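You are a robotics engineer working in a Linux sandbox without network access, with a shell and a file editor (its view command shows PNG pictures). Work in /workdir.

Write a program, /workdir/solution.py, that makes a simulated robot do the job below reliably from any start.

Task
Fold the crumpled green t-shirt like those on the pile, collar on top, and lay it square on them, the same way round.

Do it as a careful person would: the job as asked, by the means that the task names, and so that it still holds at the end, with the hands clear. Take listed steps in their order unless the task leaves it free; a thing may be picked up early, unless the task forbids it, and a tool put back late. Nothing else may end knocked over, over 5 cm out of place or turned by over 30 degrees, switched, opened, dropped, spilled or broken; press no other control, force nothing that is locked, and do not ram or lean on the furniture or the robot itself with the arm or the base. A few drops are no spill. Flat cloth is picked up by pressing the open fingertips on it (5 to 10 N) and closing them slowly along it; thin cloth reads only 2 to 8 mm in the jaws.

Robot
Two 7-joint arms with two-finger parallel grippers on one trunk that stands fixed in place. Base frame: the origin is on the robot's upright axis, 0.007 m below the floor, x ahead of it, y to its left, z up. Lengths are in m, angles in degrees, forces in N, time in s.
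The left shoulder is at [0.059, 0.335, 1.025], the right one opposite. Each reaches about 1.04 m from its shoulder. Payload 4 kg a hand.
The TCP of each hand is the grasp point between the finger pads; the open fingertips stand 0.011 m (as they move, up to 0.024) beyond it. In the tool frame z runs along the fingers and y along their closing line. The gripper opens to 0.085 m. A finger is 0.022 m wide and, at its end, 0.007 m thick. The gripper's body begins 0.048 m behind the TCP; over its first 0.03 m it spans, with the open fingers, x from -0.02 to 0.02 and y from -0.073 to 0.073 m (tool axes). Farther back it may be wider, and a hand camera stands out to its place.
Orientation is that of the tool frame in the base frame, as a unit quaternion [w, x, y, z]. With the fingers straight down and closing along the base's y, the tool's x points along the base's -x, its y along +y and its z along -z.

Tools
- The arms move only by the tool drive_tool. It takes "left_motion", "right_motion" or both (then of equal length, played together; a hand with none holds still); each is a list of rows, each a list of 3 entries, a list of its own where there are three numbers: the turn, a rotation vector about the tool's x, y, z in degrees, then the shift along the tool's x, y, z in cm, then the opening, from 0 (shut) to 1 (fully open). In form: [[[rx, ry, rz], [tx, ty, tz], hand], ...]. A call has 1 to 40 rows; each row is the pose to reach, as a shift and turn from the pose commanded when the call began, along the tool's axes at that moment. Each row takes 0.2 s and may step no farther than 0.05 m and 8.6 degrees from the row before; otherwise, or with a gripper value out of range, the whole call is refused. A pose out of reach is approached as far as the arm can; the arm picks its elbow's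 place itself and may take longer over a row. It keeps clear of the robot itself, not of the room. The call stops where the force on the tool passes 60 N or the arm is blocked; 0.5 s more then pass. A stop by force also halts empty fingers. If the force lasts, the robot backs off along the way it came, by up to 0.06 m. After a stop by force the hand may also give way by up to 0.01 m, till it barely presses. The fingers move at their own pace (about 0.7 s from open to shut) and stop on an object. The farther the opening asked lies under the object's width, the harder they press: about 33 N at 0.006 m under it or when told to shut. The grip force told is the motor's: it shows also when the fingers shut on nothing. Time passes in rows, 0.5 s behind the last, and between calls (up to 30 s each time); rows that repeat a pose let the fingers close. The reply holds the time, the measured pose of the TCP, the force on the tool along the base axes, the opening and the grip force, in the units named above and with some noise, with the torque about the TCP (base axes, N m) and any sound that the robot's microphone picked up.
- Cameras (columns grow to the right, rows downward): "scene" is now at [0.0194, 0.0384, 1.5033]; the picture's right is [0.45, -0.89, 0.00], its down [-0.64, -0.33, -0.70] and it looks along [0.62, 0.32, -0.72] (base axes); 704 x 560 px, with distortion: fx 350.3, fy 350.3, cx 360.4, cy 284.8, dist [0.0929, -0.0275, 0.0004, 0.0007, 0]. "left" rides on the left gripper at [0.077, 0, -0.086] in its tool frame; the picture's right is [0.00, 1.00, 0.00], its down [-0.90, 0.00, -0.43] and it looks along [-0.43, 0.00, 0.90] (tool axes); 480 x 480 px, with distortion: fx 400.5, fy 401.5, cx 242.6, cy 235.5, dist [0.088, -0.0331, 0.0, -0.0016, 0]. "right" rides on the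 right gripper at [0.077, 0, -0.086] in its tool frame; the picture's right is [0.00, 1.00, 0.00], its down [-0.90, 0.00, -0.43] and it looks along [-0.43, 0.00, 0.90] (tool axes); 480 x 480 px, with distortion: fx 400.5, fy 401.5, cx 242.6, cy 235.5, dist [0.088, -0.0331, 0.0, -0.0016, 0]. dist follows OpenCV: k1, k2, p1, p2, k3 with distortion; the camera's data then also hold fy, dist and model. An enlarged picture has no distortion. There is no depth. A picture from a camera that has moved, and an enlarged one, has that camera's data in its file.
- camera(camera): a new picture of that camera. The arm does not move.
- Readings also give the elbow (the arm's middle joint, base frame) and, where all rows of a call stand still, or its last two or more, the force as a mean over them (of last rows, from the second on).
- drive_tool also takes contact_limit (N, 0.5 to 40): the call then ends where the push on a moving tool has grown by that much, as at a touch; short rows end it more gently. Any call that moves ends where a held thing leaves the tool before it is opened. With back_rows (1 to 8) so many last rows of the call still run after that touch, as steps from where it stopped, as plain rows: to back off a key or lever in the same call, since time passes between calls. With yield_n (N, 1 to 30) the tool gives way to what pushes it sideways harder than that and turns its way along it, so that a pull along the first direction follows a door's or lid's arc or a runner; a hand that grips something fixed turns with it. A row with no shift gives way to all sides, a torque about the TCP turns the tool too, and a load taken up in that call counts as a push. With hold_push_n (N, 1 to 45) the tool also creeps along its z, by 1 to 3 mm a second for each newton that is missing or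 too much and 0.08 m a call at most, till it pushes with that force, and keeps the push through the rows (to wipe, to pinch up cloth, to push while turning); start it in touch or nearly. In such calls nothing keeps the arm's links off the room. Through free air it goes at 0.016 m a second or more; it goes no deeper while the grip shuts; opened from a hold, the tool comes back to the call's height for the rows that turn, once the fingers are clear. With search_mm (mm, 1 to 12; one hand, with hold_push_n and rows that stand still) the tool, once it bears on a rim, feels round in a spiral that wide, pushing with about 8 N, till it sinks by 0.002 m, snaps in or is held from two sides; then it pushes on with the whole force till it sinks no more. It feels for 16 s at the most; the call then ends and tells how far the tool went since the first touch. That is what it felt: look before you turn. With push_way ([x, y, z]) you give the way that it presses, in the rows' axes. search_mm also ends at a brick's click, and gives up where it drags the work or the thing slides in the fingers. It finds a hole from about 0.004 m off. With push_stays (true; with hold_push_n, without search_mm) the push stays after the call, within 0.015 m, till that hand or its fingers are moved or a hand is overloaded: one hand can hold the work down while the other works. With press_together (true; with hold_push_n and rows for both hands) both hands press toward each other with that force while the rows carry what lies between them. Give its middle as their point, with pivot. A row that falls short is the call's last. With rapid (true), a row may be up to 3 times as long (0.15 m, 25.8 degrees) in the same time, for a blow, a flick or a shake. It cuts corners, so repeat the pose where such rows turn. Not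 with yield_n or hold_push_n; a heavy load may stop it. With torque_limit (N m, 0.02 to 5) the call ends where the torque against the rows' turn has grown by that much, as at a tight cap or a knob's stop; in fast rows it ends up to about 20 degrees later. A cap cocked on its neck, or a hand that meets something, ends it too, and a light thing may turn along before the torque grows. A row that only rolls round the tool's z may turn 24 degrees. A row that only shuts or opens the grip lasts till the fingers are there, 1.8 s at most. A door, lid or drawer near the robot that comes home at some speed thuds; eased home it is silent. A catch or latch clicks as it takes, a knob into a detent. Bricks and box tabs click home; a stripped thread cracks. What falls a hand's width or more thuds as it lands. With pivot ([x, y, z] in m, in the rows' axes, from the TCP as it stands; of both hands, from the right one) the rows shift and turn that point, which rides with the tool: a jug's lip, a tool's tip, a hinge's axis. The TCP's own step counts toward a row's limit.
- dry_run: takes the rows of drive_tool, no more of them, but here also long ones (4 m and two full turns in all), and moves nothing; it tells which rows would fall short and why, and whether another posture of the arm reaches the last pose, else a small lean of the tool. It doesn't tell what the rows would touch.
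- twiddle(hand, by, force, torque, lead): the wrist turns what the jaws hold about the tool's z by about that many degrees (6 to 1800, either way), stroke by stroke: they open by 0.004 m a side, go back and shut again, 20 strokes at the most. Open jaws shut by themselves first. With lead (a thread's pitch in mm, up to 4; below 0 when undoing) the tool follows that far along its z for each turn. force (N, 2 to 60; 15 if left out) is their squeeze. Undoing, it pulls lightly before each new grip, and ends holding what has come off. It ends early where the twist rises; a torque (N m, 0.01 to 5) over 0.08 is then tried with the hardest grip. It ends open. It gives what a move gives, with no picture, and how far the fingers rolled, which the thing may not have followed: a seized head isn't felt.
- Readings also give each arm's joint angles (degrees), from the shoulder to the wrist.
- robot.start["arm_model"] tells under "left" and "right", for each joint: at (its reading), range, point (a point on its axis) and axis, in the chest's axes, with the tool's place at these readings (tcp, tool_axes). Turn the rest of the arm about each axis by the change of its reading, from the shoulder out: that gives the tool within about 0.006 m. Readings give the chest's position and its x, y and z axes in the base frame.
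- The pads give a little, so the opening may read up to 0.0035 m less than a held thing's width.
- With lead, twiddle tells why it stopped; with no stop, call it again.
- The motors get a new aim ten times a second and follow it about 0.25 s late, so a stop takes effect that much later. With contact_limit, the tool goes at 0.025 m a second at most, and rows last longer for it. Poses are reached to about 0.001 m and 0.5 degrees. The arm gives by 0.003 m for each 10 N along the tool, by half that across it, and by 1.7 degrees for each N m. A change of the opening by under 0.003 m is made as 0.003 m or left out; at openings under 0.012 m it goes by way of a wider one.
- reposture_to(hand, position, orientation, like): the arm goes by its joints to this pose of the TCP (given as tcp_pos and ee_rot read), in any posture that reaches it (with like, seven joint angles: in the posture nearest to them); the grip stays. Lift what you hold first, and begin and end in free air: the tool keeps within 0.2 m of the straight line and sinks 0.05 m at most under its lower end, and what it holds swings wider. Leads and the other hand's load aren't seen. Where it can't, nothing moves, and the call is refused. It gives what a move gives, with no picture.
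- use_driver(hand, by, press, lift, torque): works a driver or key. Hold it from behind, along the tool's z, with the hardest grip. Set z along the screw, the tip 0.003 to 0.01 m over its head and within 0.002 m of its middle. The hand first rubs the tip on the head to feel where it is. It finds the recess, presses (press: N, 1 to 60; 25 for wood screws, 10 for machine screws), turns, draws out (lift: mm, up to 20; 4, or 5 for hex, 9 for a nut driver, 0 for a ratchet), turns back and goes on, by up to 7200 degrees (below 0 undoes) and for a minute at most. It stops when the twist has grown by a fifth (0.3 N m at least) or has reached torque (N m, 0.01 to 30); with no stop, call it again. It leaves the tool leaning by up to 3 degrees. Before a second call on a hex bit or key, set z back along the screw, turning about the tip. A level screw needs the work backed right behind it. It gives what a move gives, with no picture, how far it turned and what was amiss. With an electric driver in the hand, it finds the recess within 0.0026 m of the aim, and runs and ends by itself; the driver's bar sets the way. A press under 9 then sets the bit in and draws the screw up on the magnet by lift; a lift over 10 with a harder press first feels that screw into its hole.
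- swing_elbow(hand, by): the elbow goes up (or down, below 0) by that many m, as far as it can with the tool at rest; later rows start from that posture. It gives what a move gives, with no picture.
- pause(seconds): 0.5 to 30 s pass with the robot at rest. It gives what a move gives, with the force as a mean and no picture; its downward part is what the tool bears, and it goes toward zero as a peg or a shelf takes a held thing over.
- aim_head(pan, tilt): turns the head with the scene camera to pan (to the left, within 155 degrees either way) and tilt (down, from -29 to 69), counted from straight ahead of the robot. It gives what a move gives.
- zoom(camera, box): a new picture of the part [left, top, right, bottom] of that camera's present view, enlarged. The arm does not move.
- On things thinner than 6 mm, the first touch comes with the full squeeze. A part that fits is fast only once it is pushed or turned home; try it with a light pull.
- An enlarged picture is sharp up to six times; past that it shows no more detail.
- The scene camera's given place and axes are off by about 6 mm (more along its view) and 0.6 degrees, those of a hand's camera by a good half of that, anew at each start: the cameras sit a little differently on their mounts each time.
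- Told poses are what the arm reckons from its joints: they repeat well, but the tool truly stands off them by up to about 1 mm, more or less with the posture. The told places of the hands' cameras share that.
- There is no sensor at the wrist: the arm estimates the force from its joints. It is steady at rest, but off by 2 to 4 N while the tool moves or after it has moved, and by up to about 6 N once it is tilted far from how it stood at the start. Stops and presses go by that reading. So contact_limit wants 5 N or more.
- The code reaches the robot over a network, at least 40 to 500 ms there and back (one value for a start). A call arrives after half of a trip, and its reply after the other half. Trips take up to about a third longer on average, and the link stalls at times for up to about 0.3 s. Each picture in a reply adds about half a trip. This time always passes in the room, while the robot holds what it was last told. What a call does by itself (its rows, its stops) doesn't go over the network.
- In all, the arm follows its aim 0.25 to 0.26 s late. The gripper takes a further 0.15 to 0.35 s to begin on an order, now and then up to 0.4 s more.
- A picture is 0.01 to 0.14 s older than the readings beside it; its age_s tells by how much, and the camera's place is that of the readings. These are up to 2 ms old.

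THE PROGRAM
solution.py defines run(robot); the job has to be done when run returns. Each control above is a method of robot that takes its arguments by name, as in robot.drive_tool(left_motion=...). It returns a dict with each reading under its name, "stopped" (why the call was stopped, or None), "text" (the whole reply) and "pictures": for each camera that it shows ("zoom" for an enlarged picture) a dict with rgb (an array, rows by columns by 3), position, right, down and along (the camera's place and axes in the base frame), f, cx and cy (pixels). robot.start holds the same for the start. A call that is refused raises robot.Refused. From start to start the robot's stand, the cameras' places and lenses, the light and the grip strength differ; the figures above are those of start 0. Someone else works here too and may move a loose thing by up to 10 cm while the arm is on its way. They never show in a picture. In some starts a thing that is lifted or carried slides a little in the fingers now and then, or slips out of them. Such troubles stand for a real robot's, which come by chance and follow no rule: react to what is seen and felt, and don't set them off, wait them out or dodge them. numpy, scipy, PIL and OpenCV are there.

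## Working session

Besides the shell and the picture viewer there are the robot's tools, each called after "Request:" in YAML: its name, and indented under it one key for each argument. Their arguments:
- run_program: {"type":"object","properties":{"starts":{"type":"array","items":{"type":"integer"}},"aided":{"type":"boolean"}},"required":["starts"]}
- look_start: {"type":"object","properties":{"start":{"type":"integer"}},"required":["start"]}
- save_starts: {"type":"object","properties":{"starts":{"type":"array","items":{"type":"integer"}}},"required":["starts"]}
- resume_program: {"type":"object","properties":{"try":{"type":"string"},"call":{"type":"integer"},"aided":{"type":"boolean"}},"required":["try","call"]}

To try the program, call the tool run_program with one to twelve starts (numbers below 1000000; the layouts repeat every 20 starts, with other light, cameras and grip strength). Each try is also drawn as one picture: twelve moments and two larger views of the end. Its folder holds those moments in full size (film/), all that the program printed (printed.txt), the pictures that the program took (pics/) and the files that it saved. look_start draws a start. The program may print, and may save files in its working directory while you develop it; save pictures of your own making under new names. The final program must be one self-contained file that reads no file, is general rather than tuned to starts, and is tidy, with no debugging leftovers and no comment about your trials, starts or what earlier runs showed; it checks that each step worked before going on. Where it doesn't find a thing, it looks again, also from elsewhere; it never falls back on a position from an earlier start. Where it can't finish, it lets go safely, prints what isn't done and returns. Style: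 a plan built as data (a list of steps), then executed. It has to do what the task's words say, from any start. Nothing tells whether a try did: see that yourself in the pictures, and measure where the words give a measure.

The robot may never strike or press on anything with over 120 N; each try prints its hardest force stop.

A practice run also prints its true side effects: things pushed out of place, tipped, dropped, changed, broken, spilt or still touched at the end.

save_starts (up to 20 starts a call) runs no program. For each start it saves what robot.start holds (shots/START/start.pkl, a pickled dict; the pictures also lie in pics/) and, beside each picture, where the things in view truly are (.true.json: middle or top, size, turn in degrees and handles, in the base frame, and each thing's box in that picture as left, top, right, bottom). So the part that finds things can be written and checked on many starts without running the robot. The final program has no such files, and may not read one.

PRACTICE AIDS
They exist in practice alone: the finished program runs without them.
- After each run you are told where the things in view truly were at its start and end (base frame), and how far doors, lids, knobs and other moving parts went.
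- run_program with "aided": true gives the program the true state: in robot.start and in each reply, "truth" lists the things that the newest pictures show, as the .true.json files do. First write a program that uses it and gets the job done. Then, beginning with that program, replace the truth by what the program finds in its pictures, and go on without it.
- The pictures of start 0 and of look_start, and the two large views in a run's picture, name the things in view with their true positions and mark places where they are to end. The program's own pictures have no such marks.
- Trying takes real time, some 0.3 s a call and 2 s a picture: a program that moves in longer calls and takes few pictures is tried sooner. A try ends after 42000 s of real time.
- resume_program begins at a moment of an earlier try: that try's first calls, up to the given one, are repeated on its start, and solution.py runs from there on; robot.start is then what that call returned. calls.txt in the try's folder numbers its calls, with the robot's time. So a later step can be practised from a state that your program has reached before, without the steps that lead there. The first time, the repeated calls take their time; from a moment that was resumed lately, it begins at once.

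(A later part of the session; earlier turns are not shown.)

View /workdir/pics/m0.png

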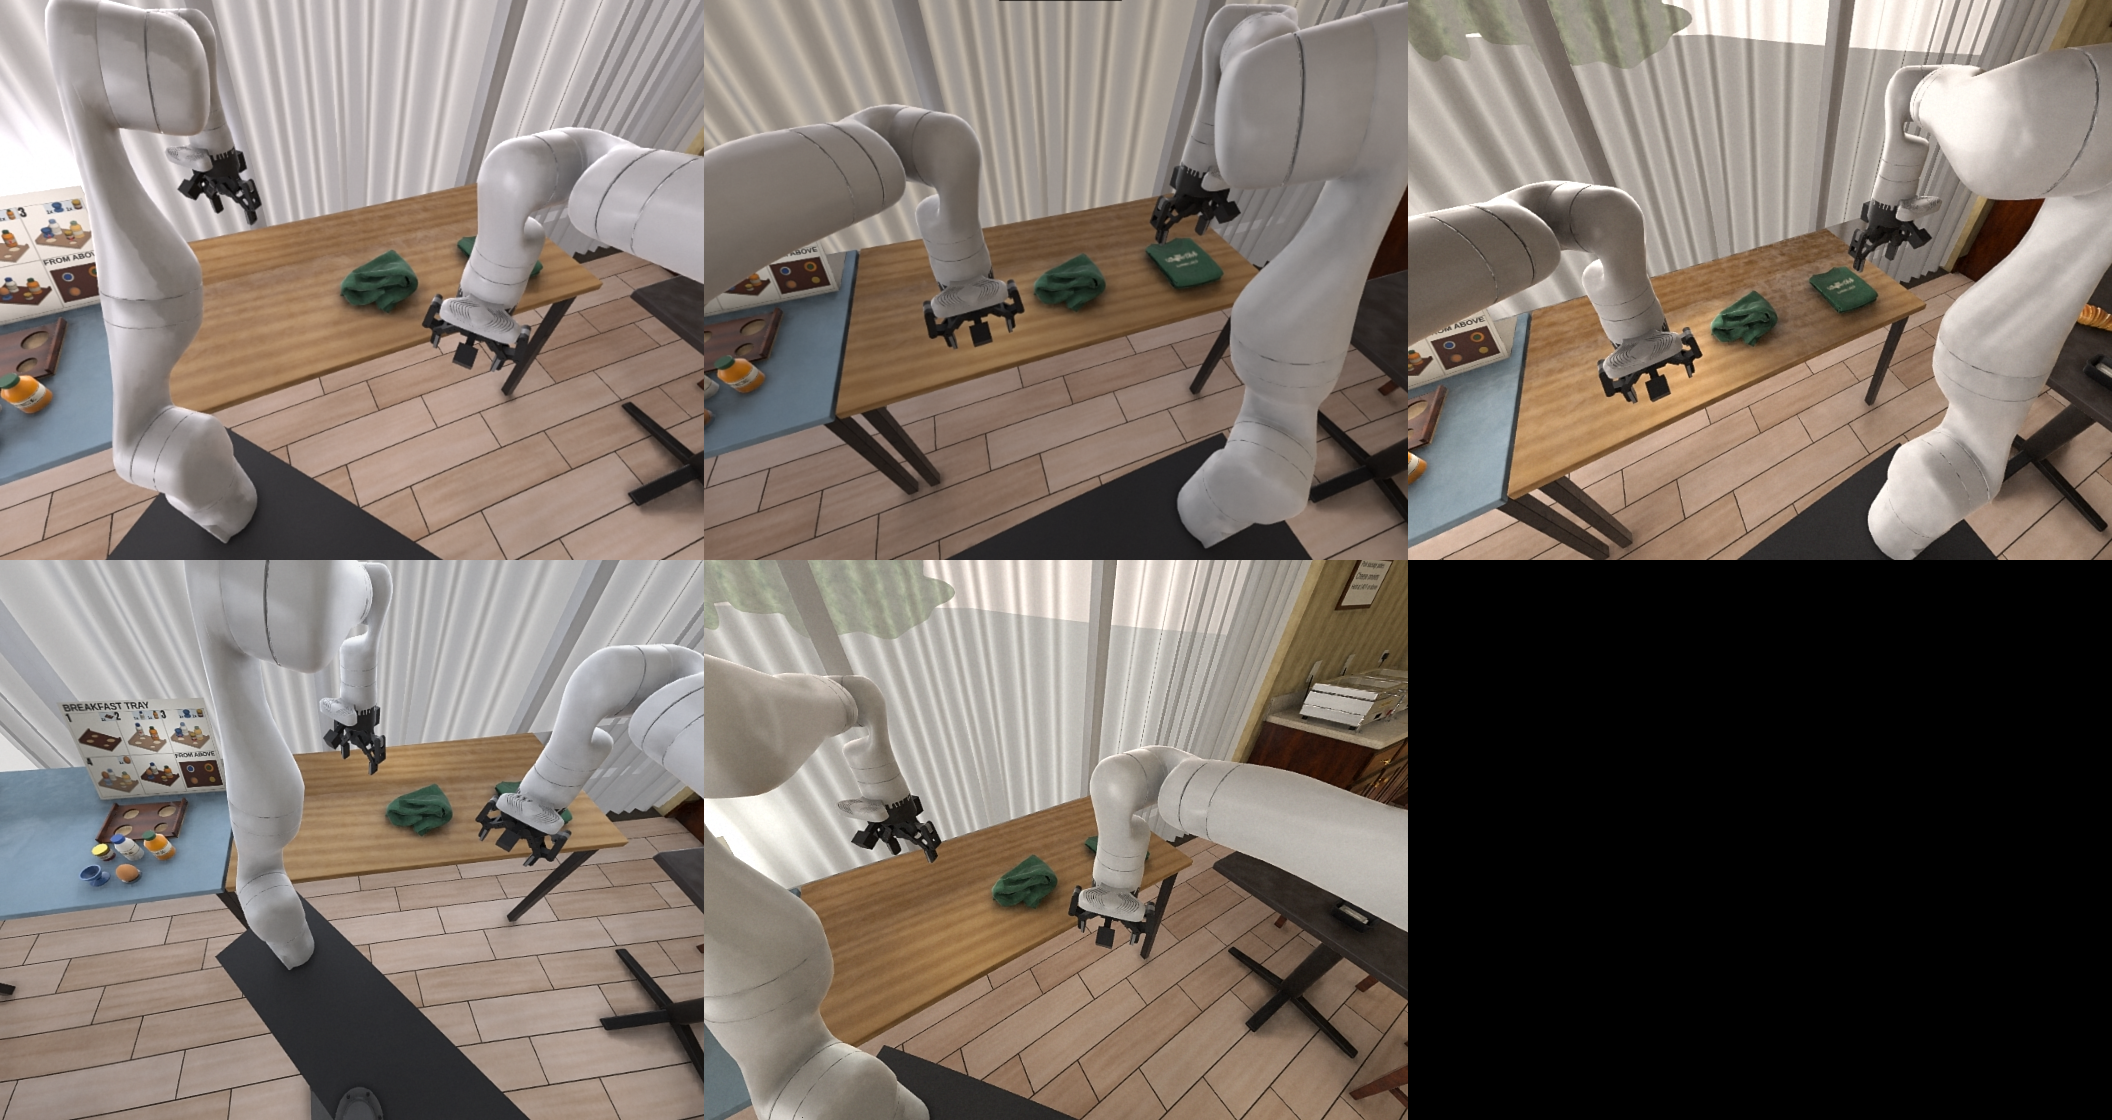

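View /workdir/pics/m1.png

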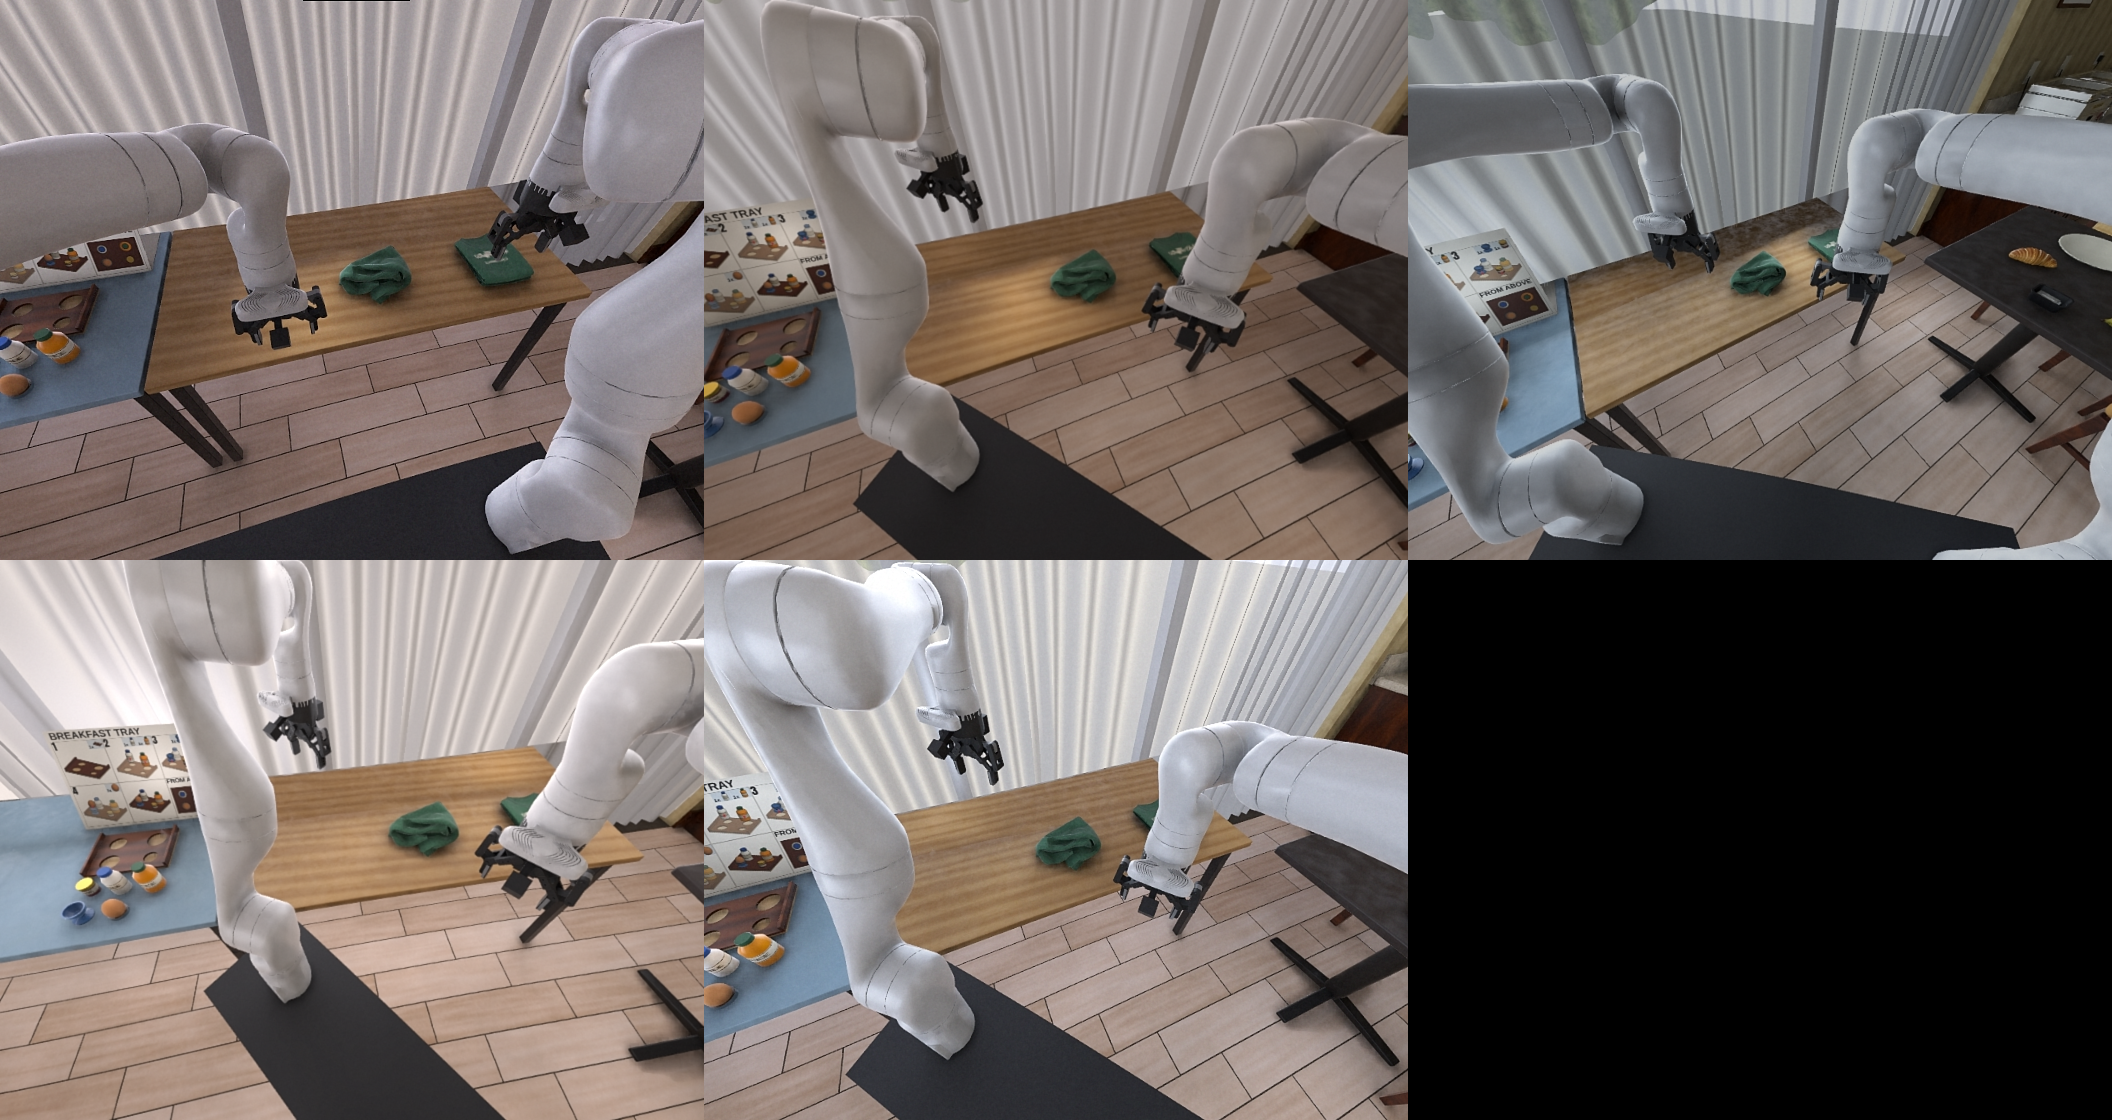

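View /workdir/pics/m2.png

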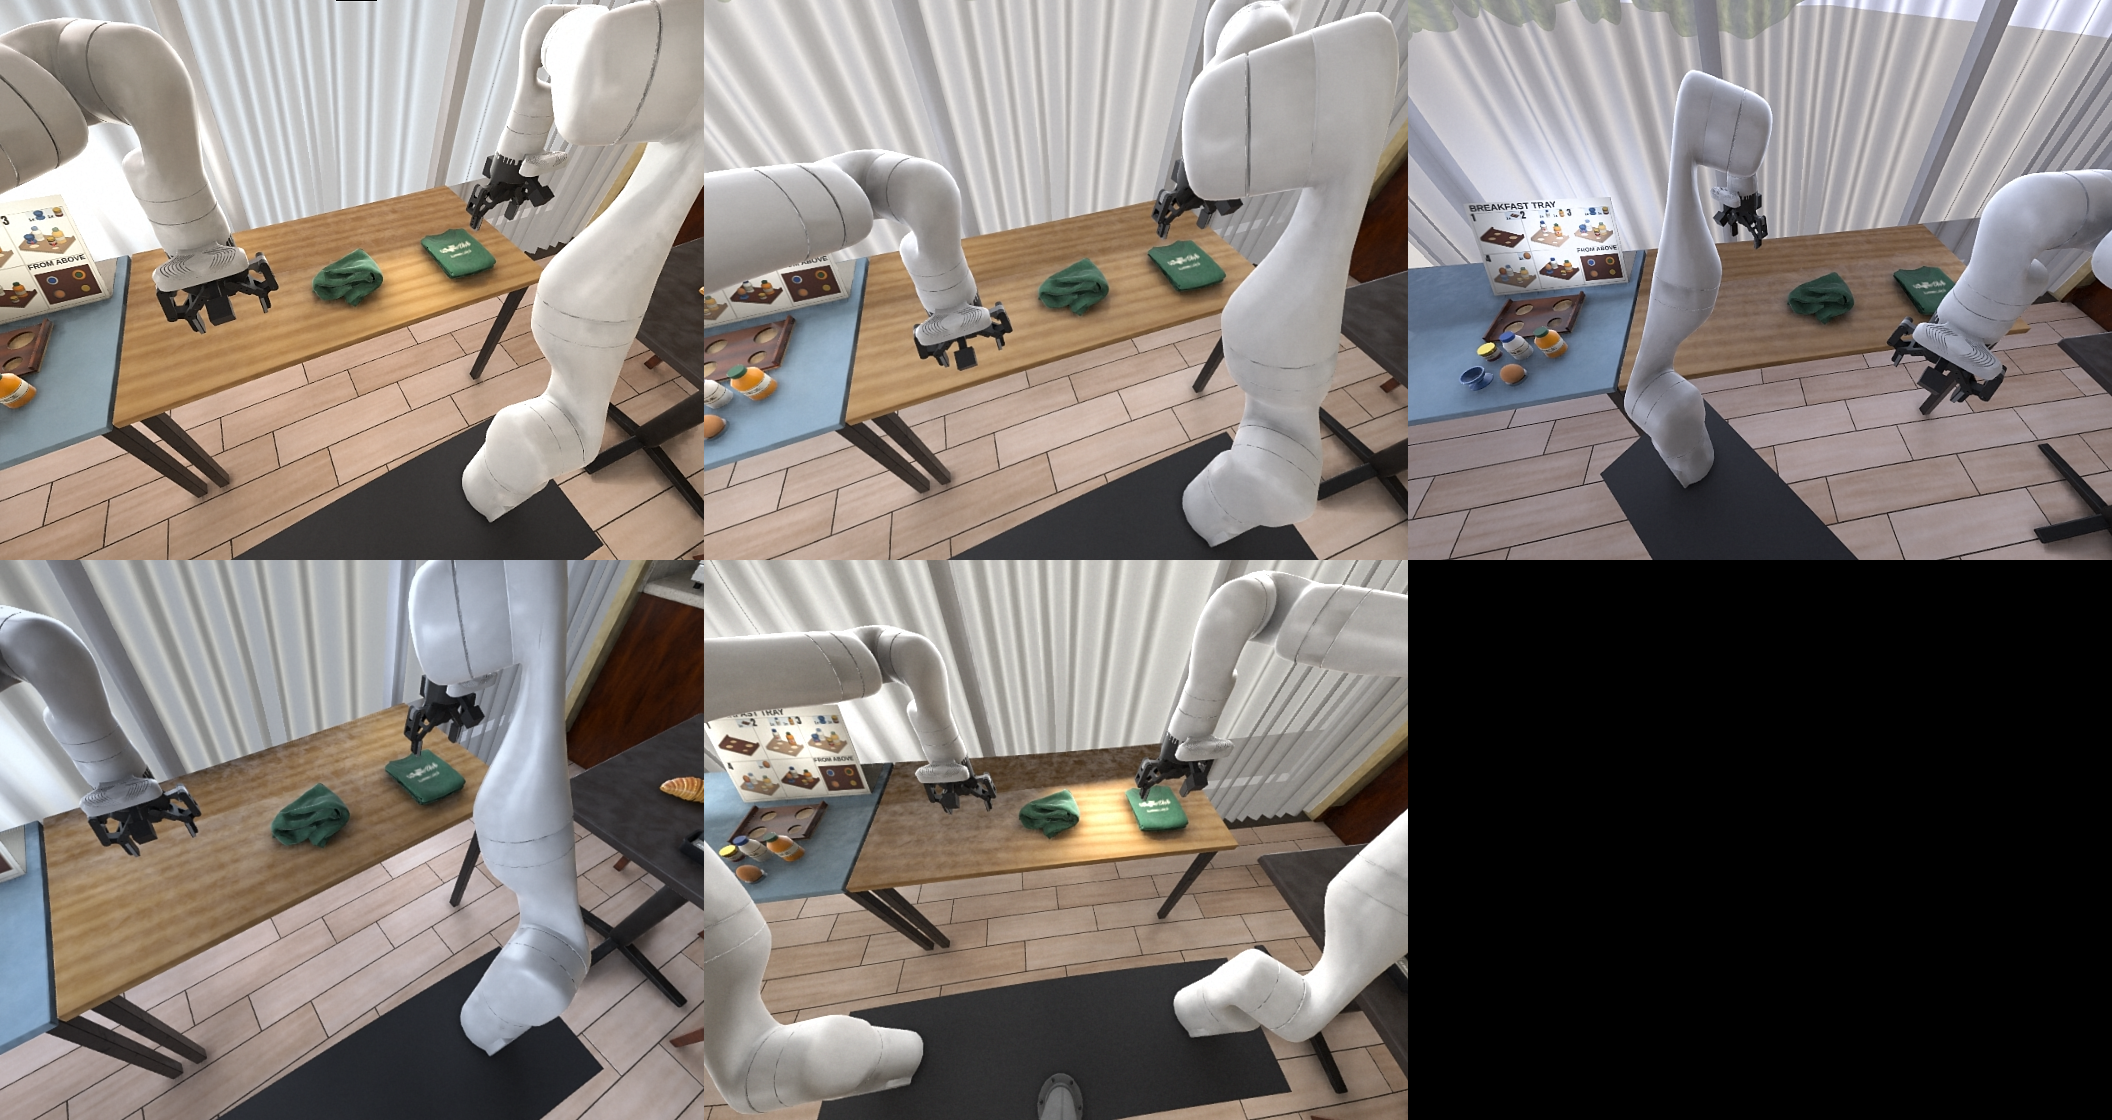

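View /workdir/pics/m3.png

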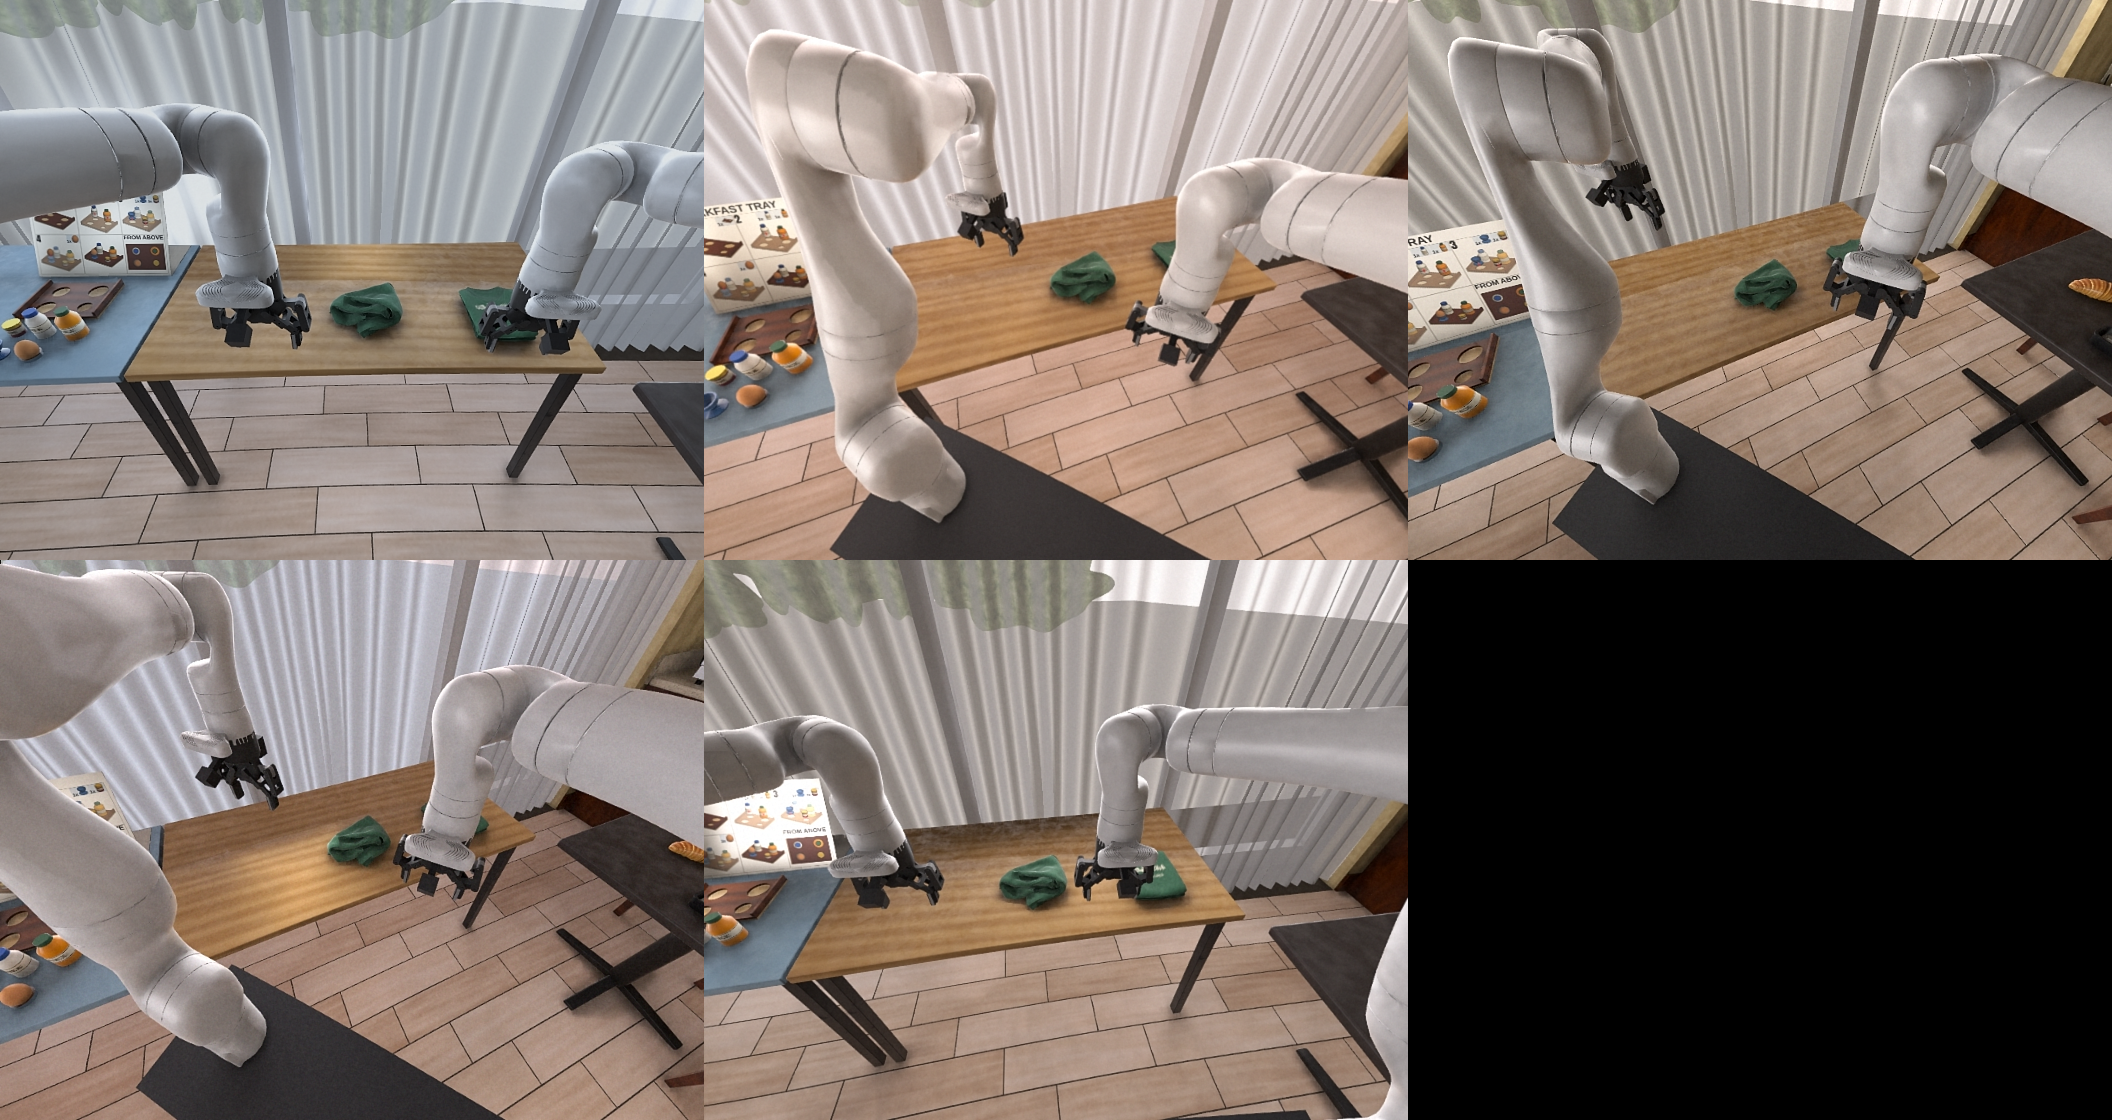

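```bash
cd /workdir; python3 - <<'E'
import json,pickle,numpy as np
np.set_printoptions(precision=3,suppress=True,linewidth=200)
for i in range(20):
    t=json.load(open(f'shots/{i}/pics/000_scene.true.json'))['things']
    s=pickle.load(open(f'shots/{i}/start.pkl','rb'))
    a=t[0]
    c=np.array(a['centre']);n=np.array(a['neck'])-c
    ang=np.degrees(np.arctan2(n[1],n[0]))
    oc=np.array(a['own_corners'])-c
    p=s['pictures']['scene']
    print(i,[x['name'] for x in t],c,round(ang),np.linalg.norm(oc,axis=1),a['lies_open'],s['left_tcp_pos'],s['right_tcp_pos'],p['position'],p['f'],p['rgb'].shape,s['pictures']['left']['f'],s['chest position'],s['head pan, tilt'])
E
```

```text
0 ['green t-shirt'] [0.694 0.309 0.777] 109 [0.046 0.079 0.055 0.045] 0.21 [0.4721, 0.5858, 1.0513] [0.374, 0.0364, 1.0215] [0.019 0.038 1.503] 350.3 (560, 704, 3) 400.5 [-0.0001, -0.0, 1.0248] [27.0, 45.9]
1 ['green t-shirt'] [ 0.694 -0.329  0.768] 60 [0.046 0.079 0.055 0.045] 0.21 [0.3758, -0.0201, 1.047] [0.4402, -0.4459, 1.0955] [ 0.024 -0.03   1.504] 330.4 (560, 704, 3) 400.5 [-0.0001, -0.0001, 1.0247] [-21.0, 45.5]
2 ['green t-shirt'] [ 0.687 -0.322  0.76 ] 60 [0.047 0.08  0.055 0.044] 0.21 [0.3756, -0.0233, 1.0381] [0.4024, -0.5191, 1.0998] [ 0.022 -0.043  1.511] 298.4 (560, 704, 3) 400.5 [0.0001, 0.0001, 1.0248] [-28.8, 40.7]
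3 ['green t-shirt'] [0.668 0.363 0.776] 113 [0.047 0.079 0.055 0.045] 0.21 [0.4365, 0.4584, 1.0474] [0.4543, 0.0702, 1.0272] [0.001 0.053 1.494] 284.1 (560, 704, 3) 400.5 [-0.0, 0.0001, 1.0248] [43.4, 52.8]
4 ['green t-shirt'] [0.689 0.334 0.762] 110 [0.047 0.08  0.056 0.045] 0.21 [0.434, 0.489, 1.061] [0.3746, 0.0328, 1.0286] [0.03  0.025 1.513] 289.1 (560, 704, 3) 400.5 [-0.0001, -0.0002, 1.0249] [16.2, 39.4]
5 ['green t-shirt'] [ 0.711 -0.272  0.763] 63 [0.047 0.079 0.055 0.045] 0.21 [0.3756, 0.018, 1.0143] [0.4199, -0.4478, 1.0712] [ 0.025 -0.021  1.501] 328.8 (560, 704, 3) 400.5 [-0.0001, 0.0, 1.025] [-14.3, 47.4]
6 ['green t-shirt'] [0.694 0.313 0.767] 110 [0.046 0.08  0.054 0.045] 0.21 [0.4513, 0.5672, 1.0775] [0.3766, -0.0006, 1.0443] [0.018 0.039 1.502] 296.5 (560, 704, 3) 400.5 [-0.0001, 0.0002, 1.0248] [28.1, 47.0]
7 ['green t-shirt'] [0.804 0.162 0.762] 102 [0.046 0.079 0.055 0.045] 0.21 [0.4741, 0.265, 1.0736] [0.4508, -0.0891, 1.0504] [0.028 0.013 1.504] 268.0 (560, 704, 3) 400.5 [0.0, 0.0, 1.0248] [8.5, 45.4]
8 ['green t-shirt'] [0.669 0.342 0.773] 114 [0.046 0.079 0.055 0.044] 0.21 [0.4067, 0.5862, 1.0663] [0.3737, 0.0462, 1.0664] [0.004 0.054 1.497] 297.2 (560, 704, 3) 400.5 [-0.0001, 0.0001, 1.025] [41.7, 50.0]
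9 ['green t-shirt'] [0.669 0.337 0.767] 112 [0.047 0.08  0.055 0.044] 0.21 [0.4595, 0.4947, 1.1067] [0.3747, 0.0372, 1.0069] [0.018 0.039 1.502] 294.0 (560, 704, 3) 400.5 [-0.0001, -0.0001, 1.025] [27.9, 46.8]
10 ['green t-shirt', 'folded green t-shirt', 'folded green t-shirt'] [ 0.69  -0.316  0.777] 60 [0.046 0.079 0.055 0.044] 0.21 [0.3757, 0.0134, 1.1118] [0.434, -0.5448, 1.0841] [ 0.021 -0.035  1.503] 323.7 (560, 704, 3) 400.5 [-0.0001, 0.0002, 1.0248] [-24.8, 46.4]
11 ['green t-shirt'] [ 0.681 -0.318  0.772] 60 [0.047 0.08  0.055 0.045] 0.21 [0.3756, 0.0135, 1.0185] [0.4492, -0.4444, 1.1108] [ 0.023 -0.03   1.503] 316.2 (560, 704, 3) 400.5 [-0.0, 0.0004, 1.0248] [-21.1, 46.3]
12 ['green t-shirt'] [0.673 0.373 0.774] 113 [0.046 0.079 0.055 0.045] 0.21 [0.4912, 0.5696, 1.0184] [0.3749, 0.0289, 1.0488] [0.008 0.057 1.505] 289.2 (560, 704, 3) 400.5 [-0.0, 0.0, 1.0248] [41.3, 44.6]
13 ['green t-shirt', 'folded green t-shirt', 'folded green t-shirt'] [ 0.707 -0.26   0.773] 65 [0.047 0.079 0.055 0.045] 0.21 [0.5384, 0.0739, 1.0187] [0.4969, -0.4721, 1.0622] [ 0.015 -0.038  1.497] 355.8 (560, 704, 3) 400.5 [-0.0001, -0.0, 1.0248] [-28.2, 50.1]
14 ['green t-shirt', 'folded green t-shirt', 'folded green t-shirt'] [ 0.707 -0.069  0.779] 63 [0.046 0.08  0.055 0.045] 0.21 [0.5198, 0.1588, 1.015] [0.4525, -0.301, 1.0717] [ 0.021 -0.009  1.494] 266.6 (560, 704, 3) 400.5 [-0.0001, -0.0001, 1.0249] [-7.0, 52.8]
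15 ['green t-shirt'] [ 0.844 -0.001  0.765] 66 [0.046 0.079 0.055 0.045] 0.21 [0.426, 0.1727, 1.0717] [0.4784, -0.2578, 1.0231] [0.034 0.005 1.513] 350.6 (560, 704, 3) 400.5 [0.0001, -0.0001, 1.0248] [3.2, 39.4]
16 ['green t-shirt'] [0.744 0.254 0.773] 102 [0.046 0.079 0.054 0.044] 0.21 [0.4953, 0.4168, 1.0352] [0.3759, -0.0113, 1.0163] [0.022 0.032 1.503] 303.5 (560, 704, 3) 400.5 [0.0002, -0.0002, 1.0248] [22.5, 46.0]
17 ['green t-shirt'] [0.674 0.346 0.775] 112 [0.046 0.078 0.054 0.044] 0.21 [0.4423, 0.5884, 1.0997] [0.3754, 0.0247, 1.1099] [0.021 0.036 1.504] 284.7 (560, 704, 3) 400.5 [0.0001, -0.0, 1.0248] [25.3, 45.5]
18 ['green t-shirt'] [0.69  0.334 0.769] 110 [0.047 0.079 0.055 0.045] 0.21 [0.3957, 0.4585, 1.1088] [0.3724, 0.0524, 1.0567] [0.021 0.035 1.504] 282.1 (560, 704, 3) 400.5 [-0.0, -0.0, 1.0248] [24.4, 45.8]
19 ['green t-shirt'] [0.759 0.028 0.778] 67 [0.046 0.079 0.055 0.044] 0.21 [0.4693, 0.2751, 1.0351] [0.442, -0.1268, 1.0502] [ 0.034 -0.006  1.513] 303.8 (560, 704, 3) 400.5 [0.0, 0.0001, 1.025] [-4.2, 39.7]
```

```bash
cd /workdir; for i in 10 13 14; do cat shots/$i/pics/000_scene.true.json; echo; done
```

```text
{"time_s": 0.0, "things": [{"name": "green t-shirt", "centre": [0.69, -0.316, 0.777], "corners": [[0.726, -0.193, 0.766], [0.587, -0.281, 0.749], [0.626, -0.392, 0.783], [0.768, -0.378, 0.797]], "top_z": 0.826, "own_corners": [[0.656, -0.303, 0.749], [0.668, -0.246, 0.749], [0.647, -0.282, 0.77], [0.724, -0.318, 0.749]], "lies_open": 0.21, "neck": [0.726, -0.254, 0.75], "box": [312, 249, 383, 307]}, {"name": "folded green t-shirt", "centre": [0.655, -0.688, 0.779], "size": [0.189, 0.229, 0.021], "yaw": -91.0, "tilt": 0, "foot_top_z": [0.768, 0.789], "box": [421, 228, 496, 276]}, {"name": "folded green t-shirt", "centre": [0.665, -0.697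, 0.757], "size": [0.189, 0.229, 0.021], "yaw": -94.0, "tilt": 0, "foot_top_z": [0.745, 0.77], "box": [421, 242, 494, 279]}]}
{"time_s": 0.0, "things": [{"name": "green t-shirt", "centre": [0.707, -0.26, 0.773], "corners": [[0.731, -0.134, 0.761], [0.601, -0.235, 0.744], [0.65, -0.342, 0.778], [0.79, -0.315, 0.792]], "top_z": 0.821, "own_corners": [[0.671, -0.251, 0.744], [0.678, -0.192, 0.744], [0.661, -0.23, 0.766], [0.741, -0.259, 0.744]], "lies_open": 0.21, "neck": [0.737, -0.195, 0.745], "box": [270, 223, 350, 288]}, {"name": "folded green t-shirt", "centre": [0.707, -0.634, 0.774], "size": [0.189, 0.229, 0.021], "yaw": -86.0, "tilt": 0, "foot_top_z": [0.764, 0.784], "box": [385, 189, 466, 242]}, {"name": "folded green t-shirt", "centre": [0.718, -0.641, 0.753], "size": [0.189, 0.229, 0.021], "yaw": -89.0, "tilt": 0, "foot_top_z": [0.74, 0.765], "box": [385, 208, 464, 245]}]}
{"time_s": 0.0, "things": [{"name": "green t-shirt", "centre": [0.707, -0.069, 0.779], "corners": [[0.737, 0.057, 0.768], [0.603, -0.039, 0.751], [0.647, -0.148, 0.784], [0.788, -0.127, 0.799]], "top_z": 0.828, "own_corners": [[0.672, -0.058, 0.751], [0.681, 0.001, 0.751], [0.663, -0.037, 0.772], [0.742, -0.068, 0.751]], "lies_open": 0.21, "neck": [0.74, -0.005, 0.752], "box": [314, 229, 376, 279]}, {"name": "folded green t-shirt", "centre": [0.692, -0.442, 0.781], "size": [0.189, 0.229, 0.021], "yaw": -88.0, "tilt": 0, "foot_top_z": [0.77, 0.791], "box": [421, 224, 485, 270]}, {"name": "folded green t-shirt", "centre": [0.702, -0.45, 0.759], "size": [0.189, 0.229, 0.021], "yaw": -91.0, "tilt": 0, "foot_top_z": [0.747, 0.772], "box": [421, 234, 483, 272]}]}
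```

Request:
look_start:
  start: 14

```text
clock: 0.0
left_tcp_pos: [0.5198, 0.1588, 1.015]
left_ee_rot: [0.0, 0.0, 1.0, 0.0]
left_wrist_force: [0.0, 0.0, 0.0]
left_moment: [0.0, 0.0, 0.0]
left_width: 0.0851
left_gripper_force: 0.1
left_joint angles: [-4.2, 32.2, -42.3, 77.0, 21.4, 78.8, 142.2]
left_elbow: [0.279, 0.3529, 1.383]
right_tcp_pos: [0.4525, -0.301, 1.0717]
right_ee_rot: [0.001, 0.0, 1.0, 0.0]
right_wrist_force: [0.0, 0.0, 0.0]
right_moment: [0.0, 0.0, 0.0]
right_width: 0.0851
right_gripper_force: 0.1
right_joint angles: [-45.7, 31.4, -82.0, 87.2, 31.0, 88.2, 144.0]
right_elbow: [0.2008, -0.4911, 1.3871]
chest position: [-0.0001, -0.0001, 1.0249]
chest axes: [[1.0, 0.0, 0.0], [0.0, 1.0, 0.0], [0.0, 0.0, 1.0]]
head pan, tilt: [-7.0, 52.8]
pictures: runs/002_start14/pics/000_scene.png, runs/002_start14/pics/000_right.png, runs/002_start14/pics/000_left.png
```

View /workdir/runs/002_start14/pics/000_scene.png

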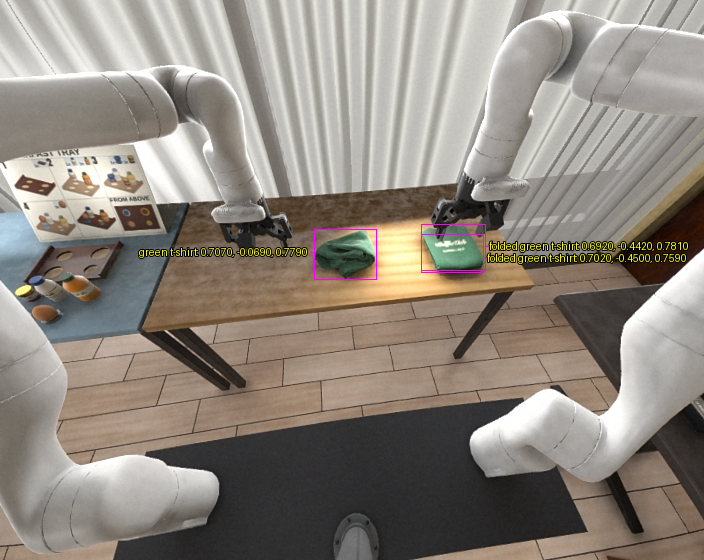

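```bash
cd /workdir; mkdir -p dev; cat > dev/u.py <<'E'
import numpy as np, cv2, pickle, json
np.set_printoptions(precision=3,suppress=True,linewidth=200)
def project(p,P):
    P=np.asarray(P,float)-np.asarray(p['position'])
    z=P@np.asarray(p['along']);x=P@np.asarray(p['right'])/z;y=P@np.asarray(p['down'])/z
    d=p.get('dist')
    if d is not None:
        r=np.minimum(x*x+y*y,3.5);k=1+d[0]*r+d[1]*r*r+d[4]*r**3
        x,y=x*k+2*d[2]*x*y+d[3]*(r+2*x*x),y*k+d[2]*(r+2*y*y)+2*d[3]*x*y
    uv=np.stack([p['f']*x+p['cx'],p.get('fy',p['f'])*y+p['cy']],-1)
    uv[z<=0]=-1
    return uv
def top(p,z,x0=0.1,x1=1.4,y0=-1.1,y1=1.1,res=0.003):
    X,Y=np.meshgrid(np.arange(x1,x0,-res),np.arange(y1,y0,-res),indexing='ij')
    uv=project(p,np.stack([X,Y,X*0+z],-1)).astype(np.float32)
    return cv2.remap(p['rgb'],uv[...,0],uv[...,1],cv2.INTER_LINEAR)
def load(f):
    p=json.load(open(f[:-4]+'.json'));p['rgb']=cv2.imread(f)[...,::-1].copy();return p
def save(f,im): cv2.imwrite(f,im[...,::-1] if im.ndim==3 else im)
E
cd dev; python3 - <<'E'
from u import *
ims=[]
for i in [0,1,7,14,15,12]:
    s=pickle.load(open(f'../shots/{i}/start.pkl','rb'))
    t=json.load(open(f'../shots/{i}/pics/000_scene.true.json'))['things'][0]
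    ims.append(top(s['pictures']['scene'],t['neck'][2]-0.004,x0=-0.1))
save('../pics/t.png',np.vstack([np.hstack(ims[:2]),np.hstack(ims[2:4]),np.hstack(ims[4:])]))
E
```

```text
(no output)
```

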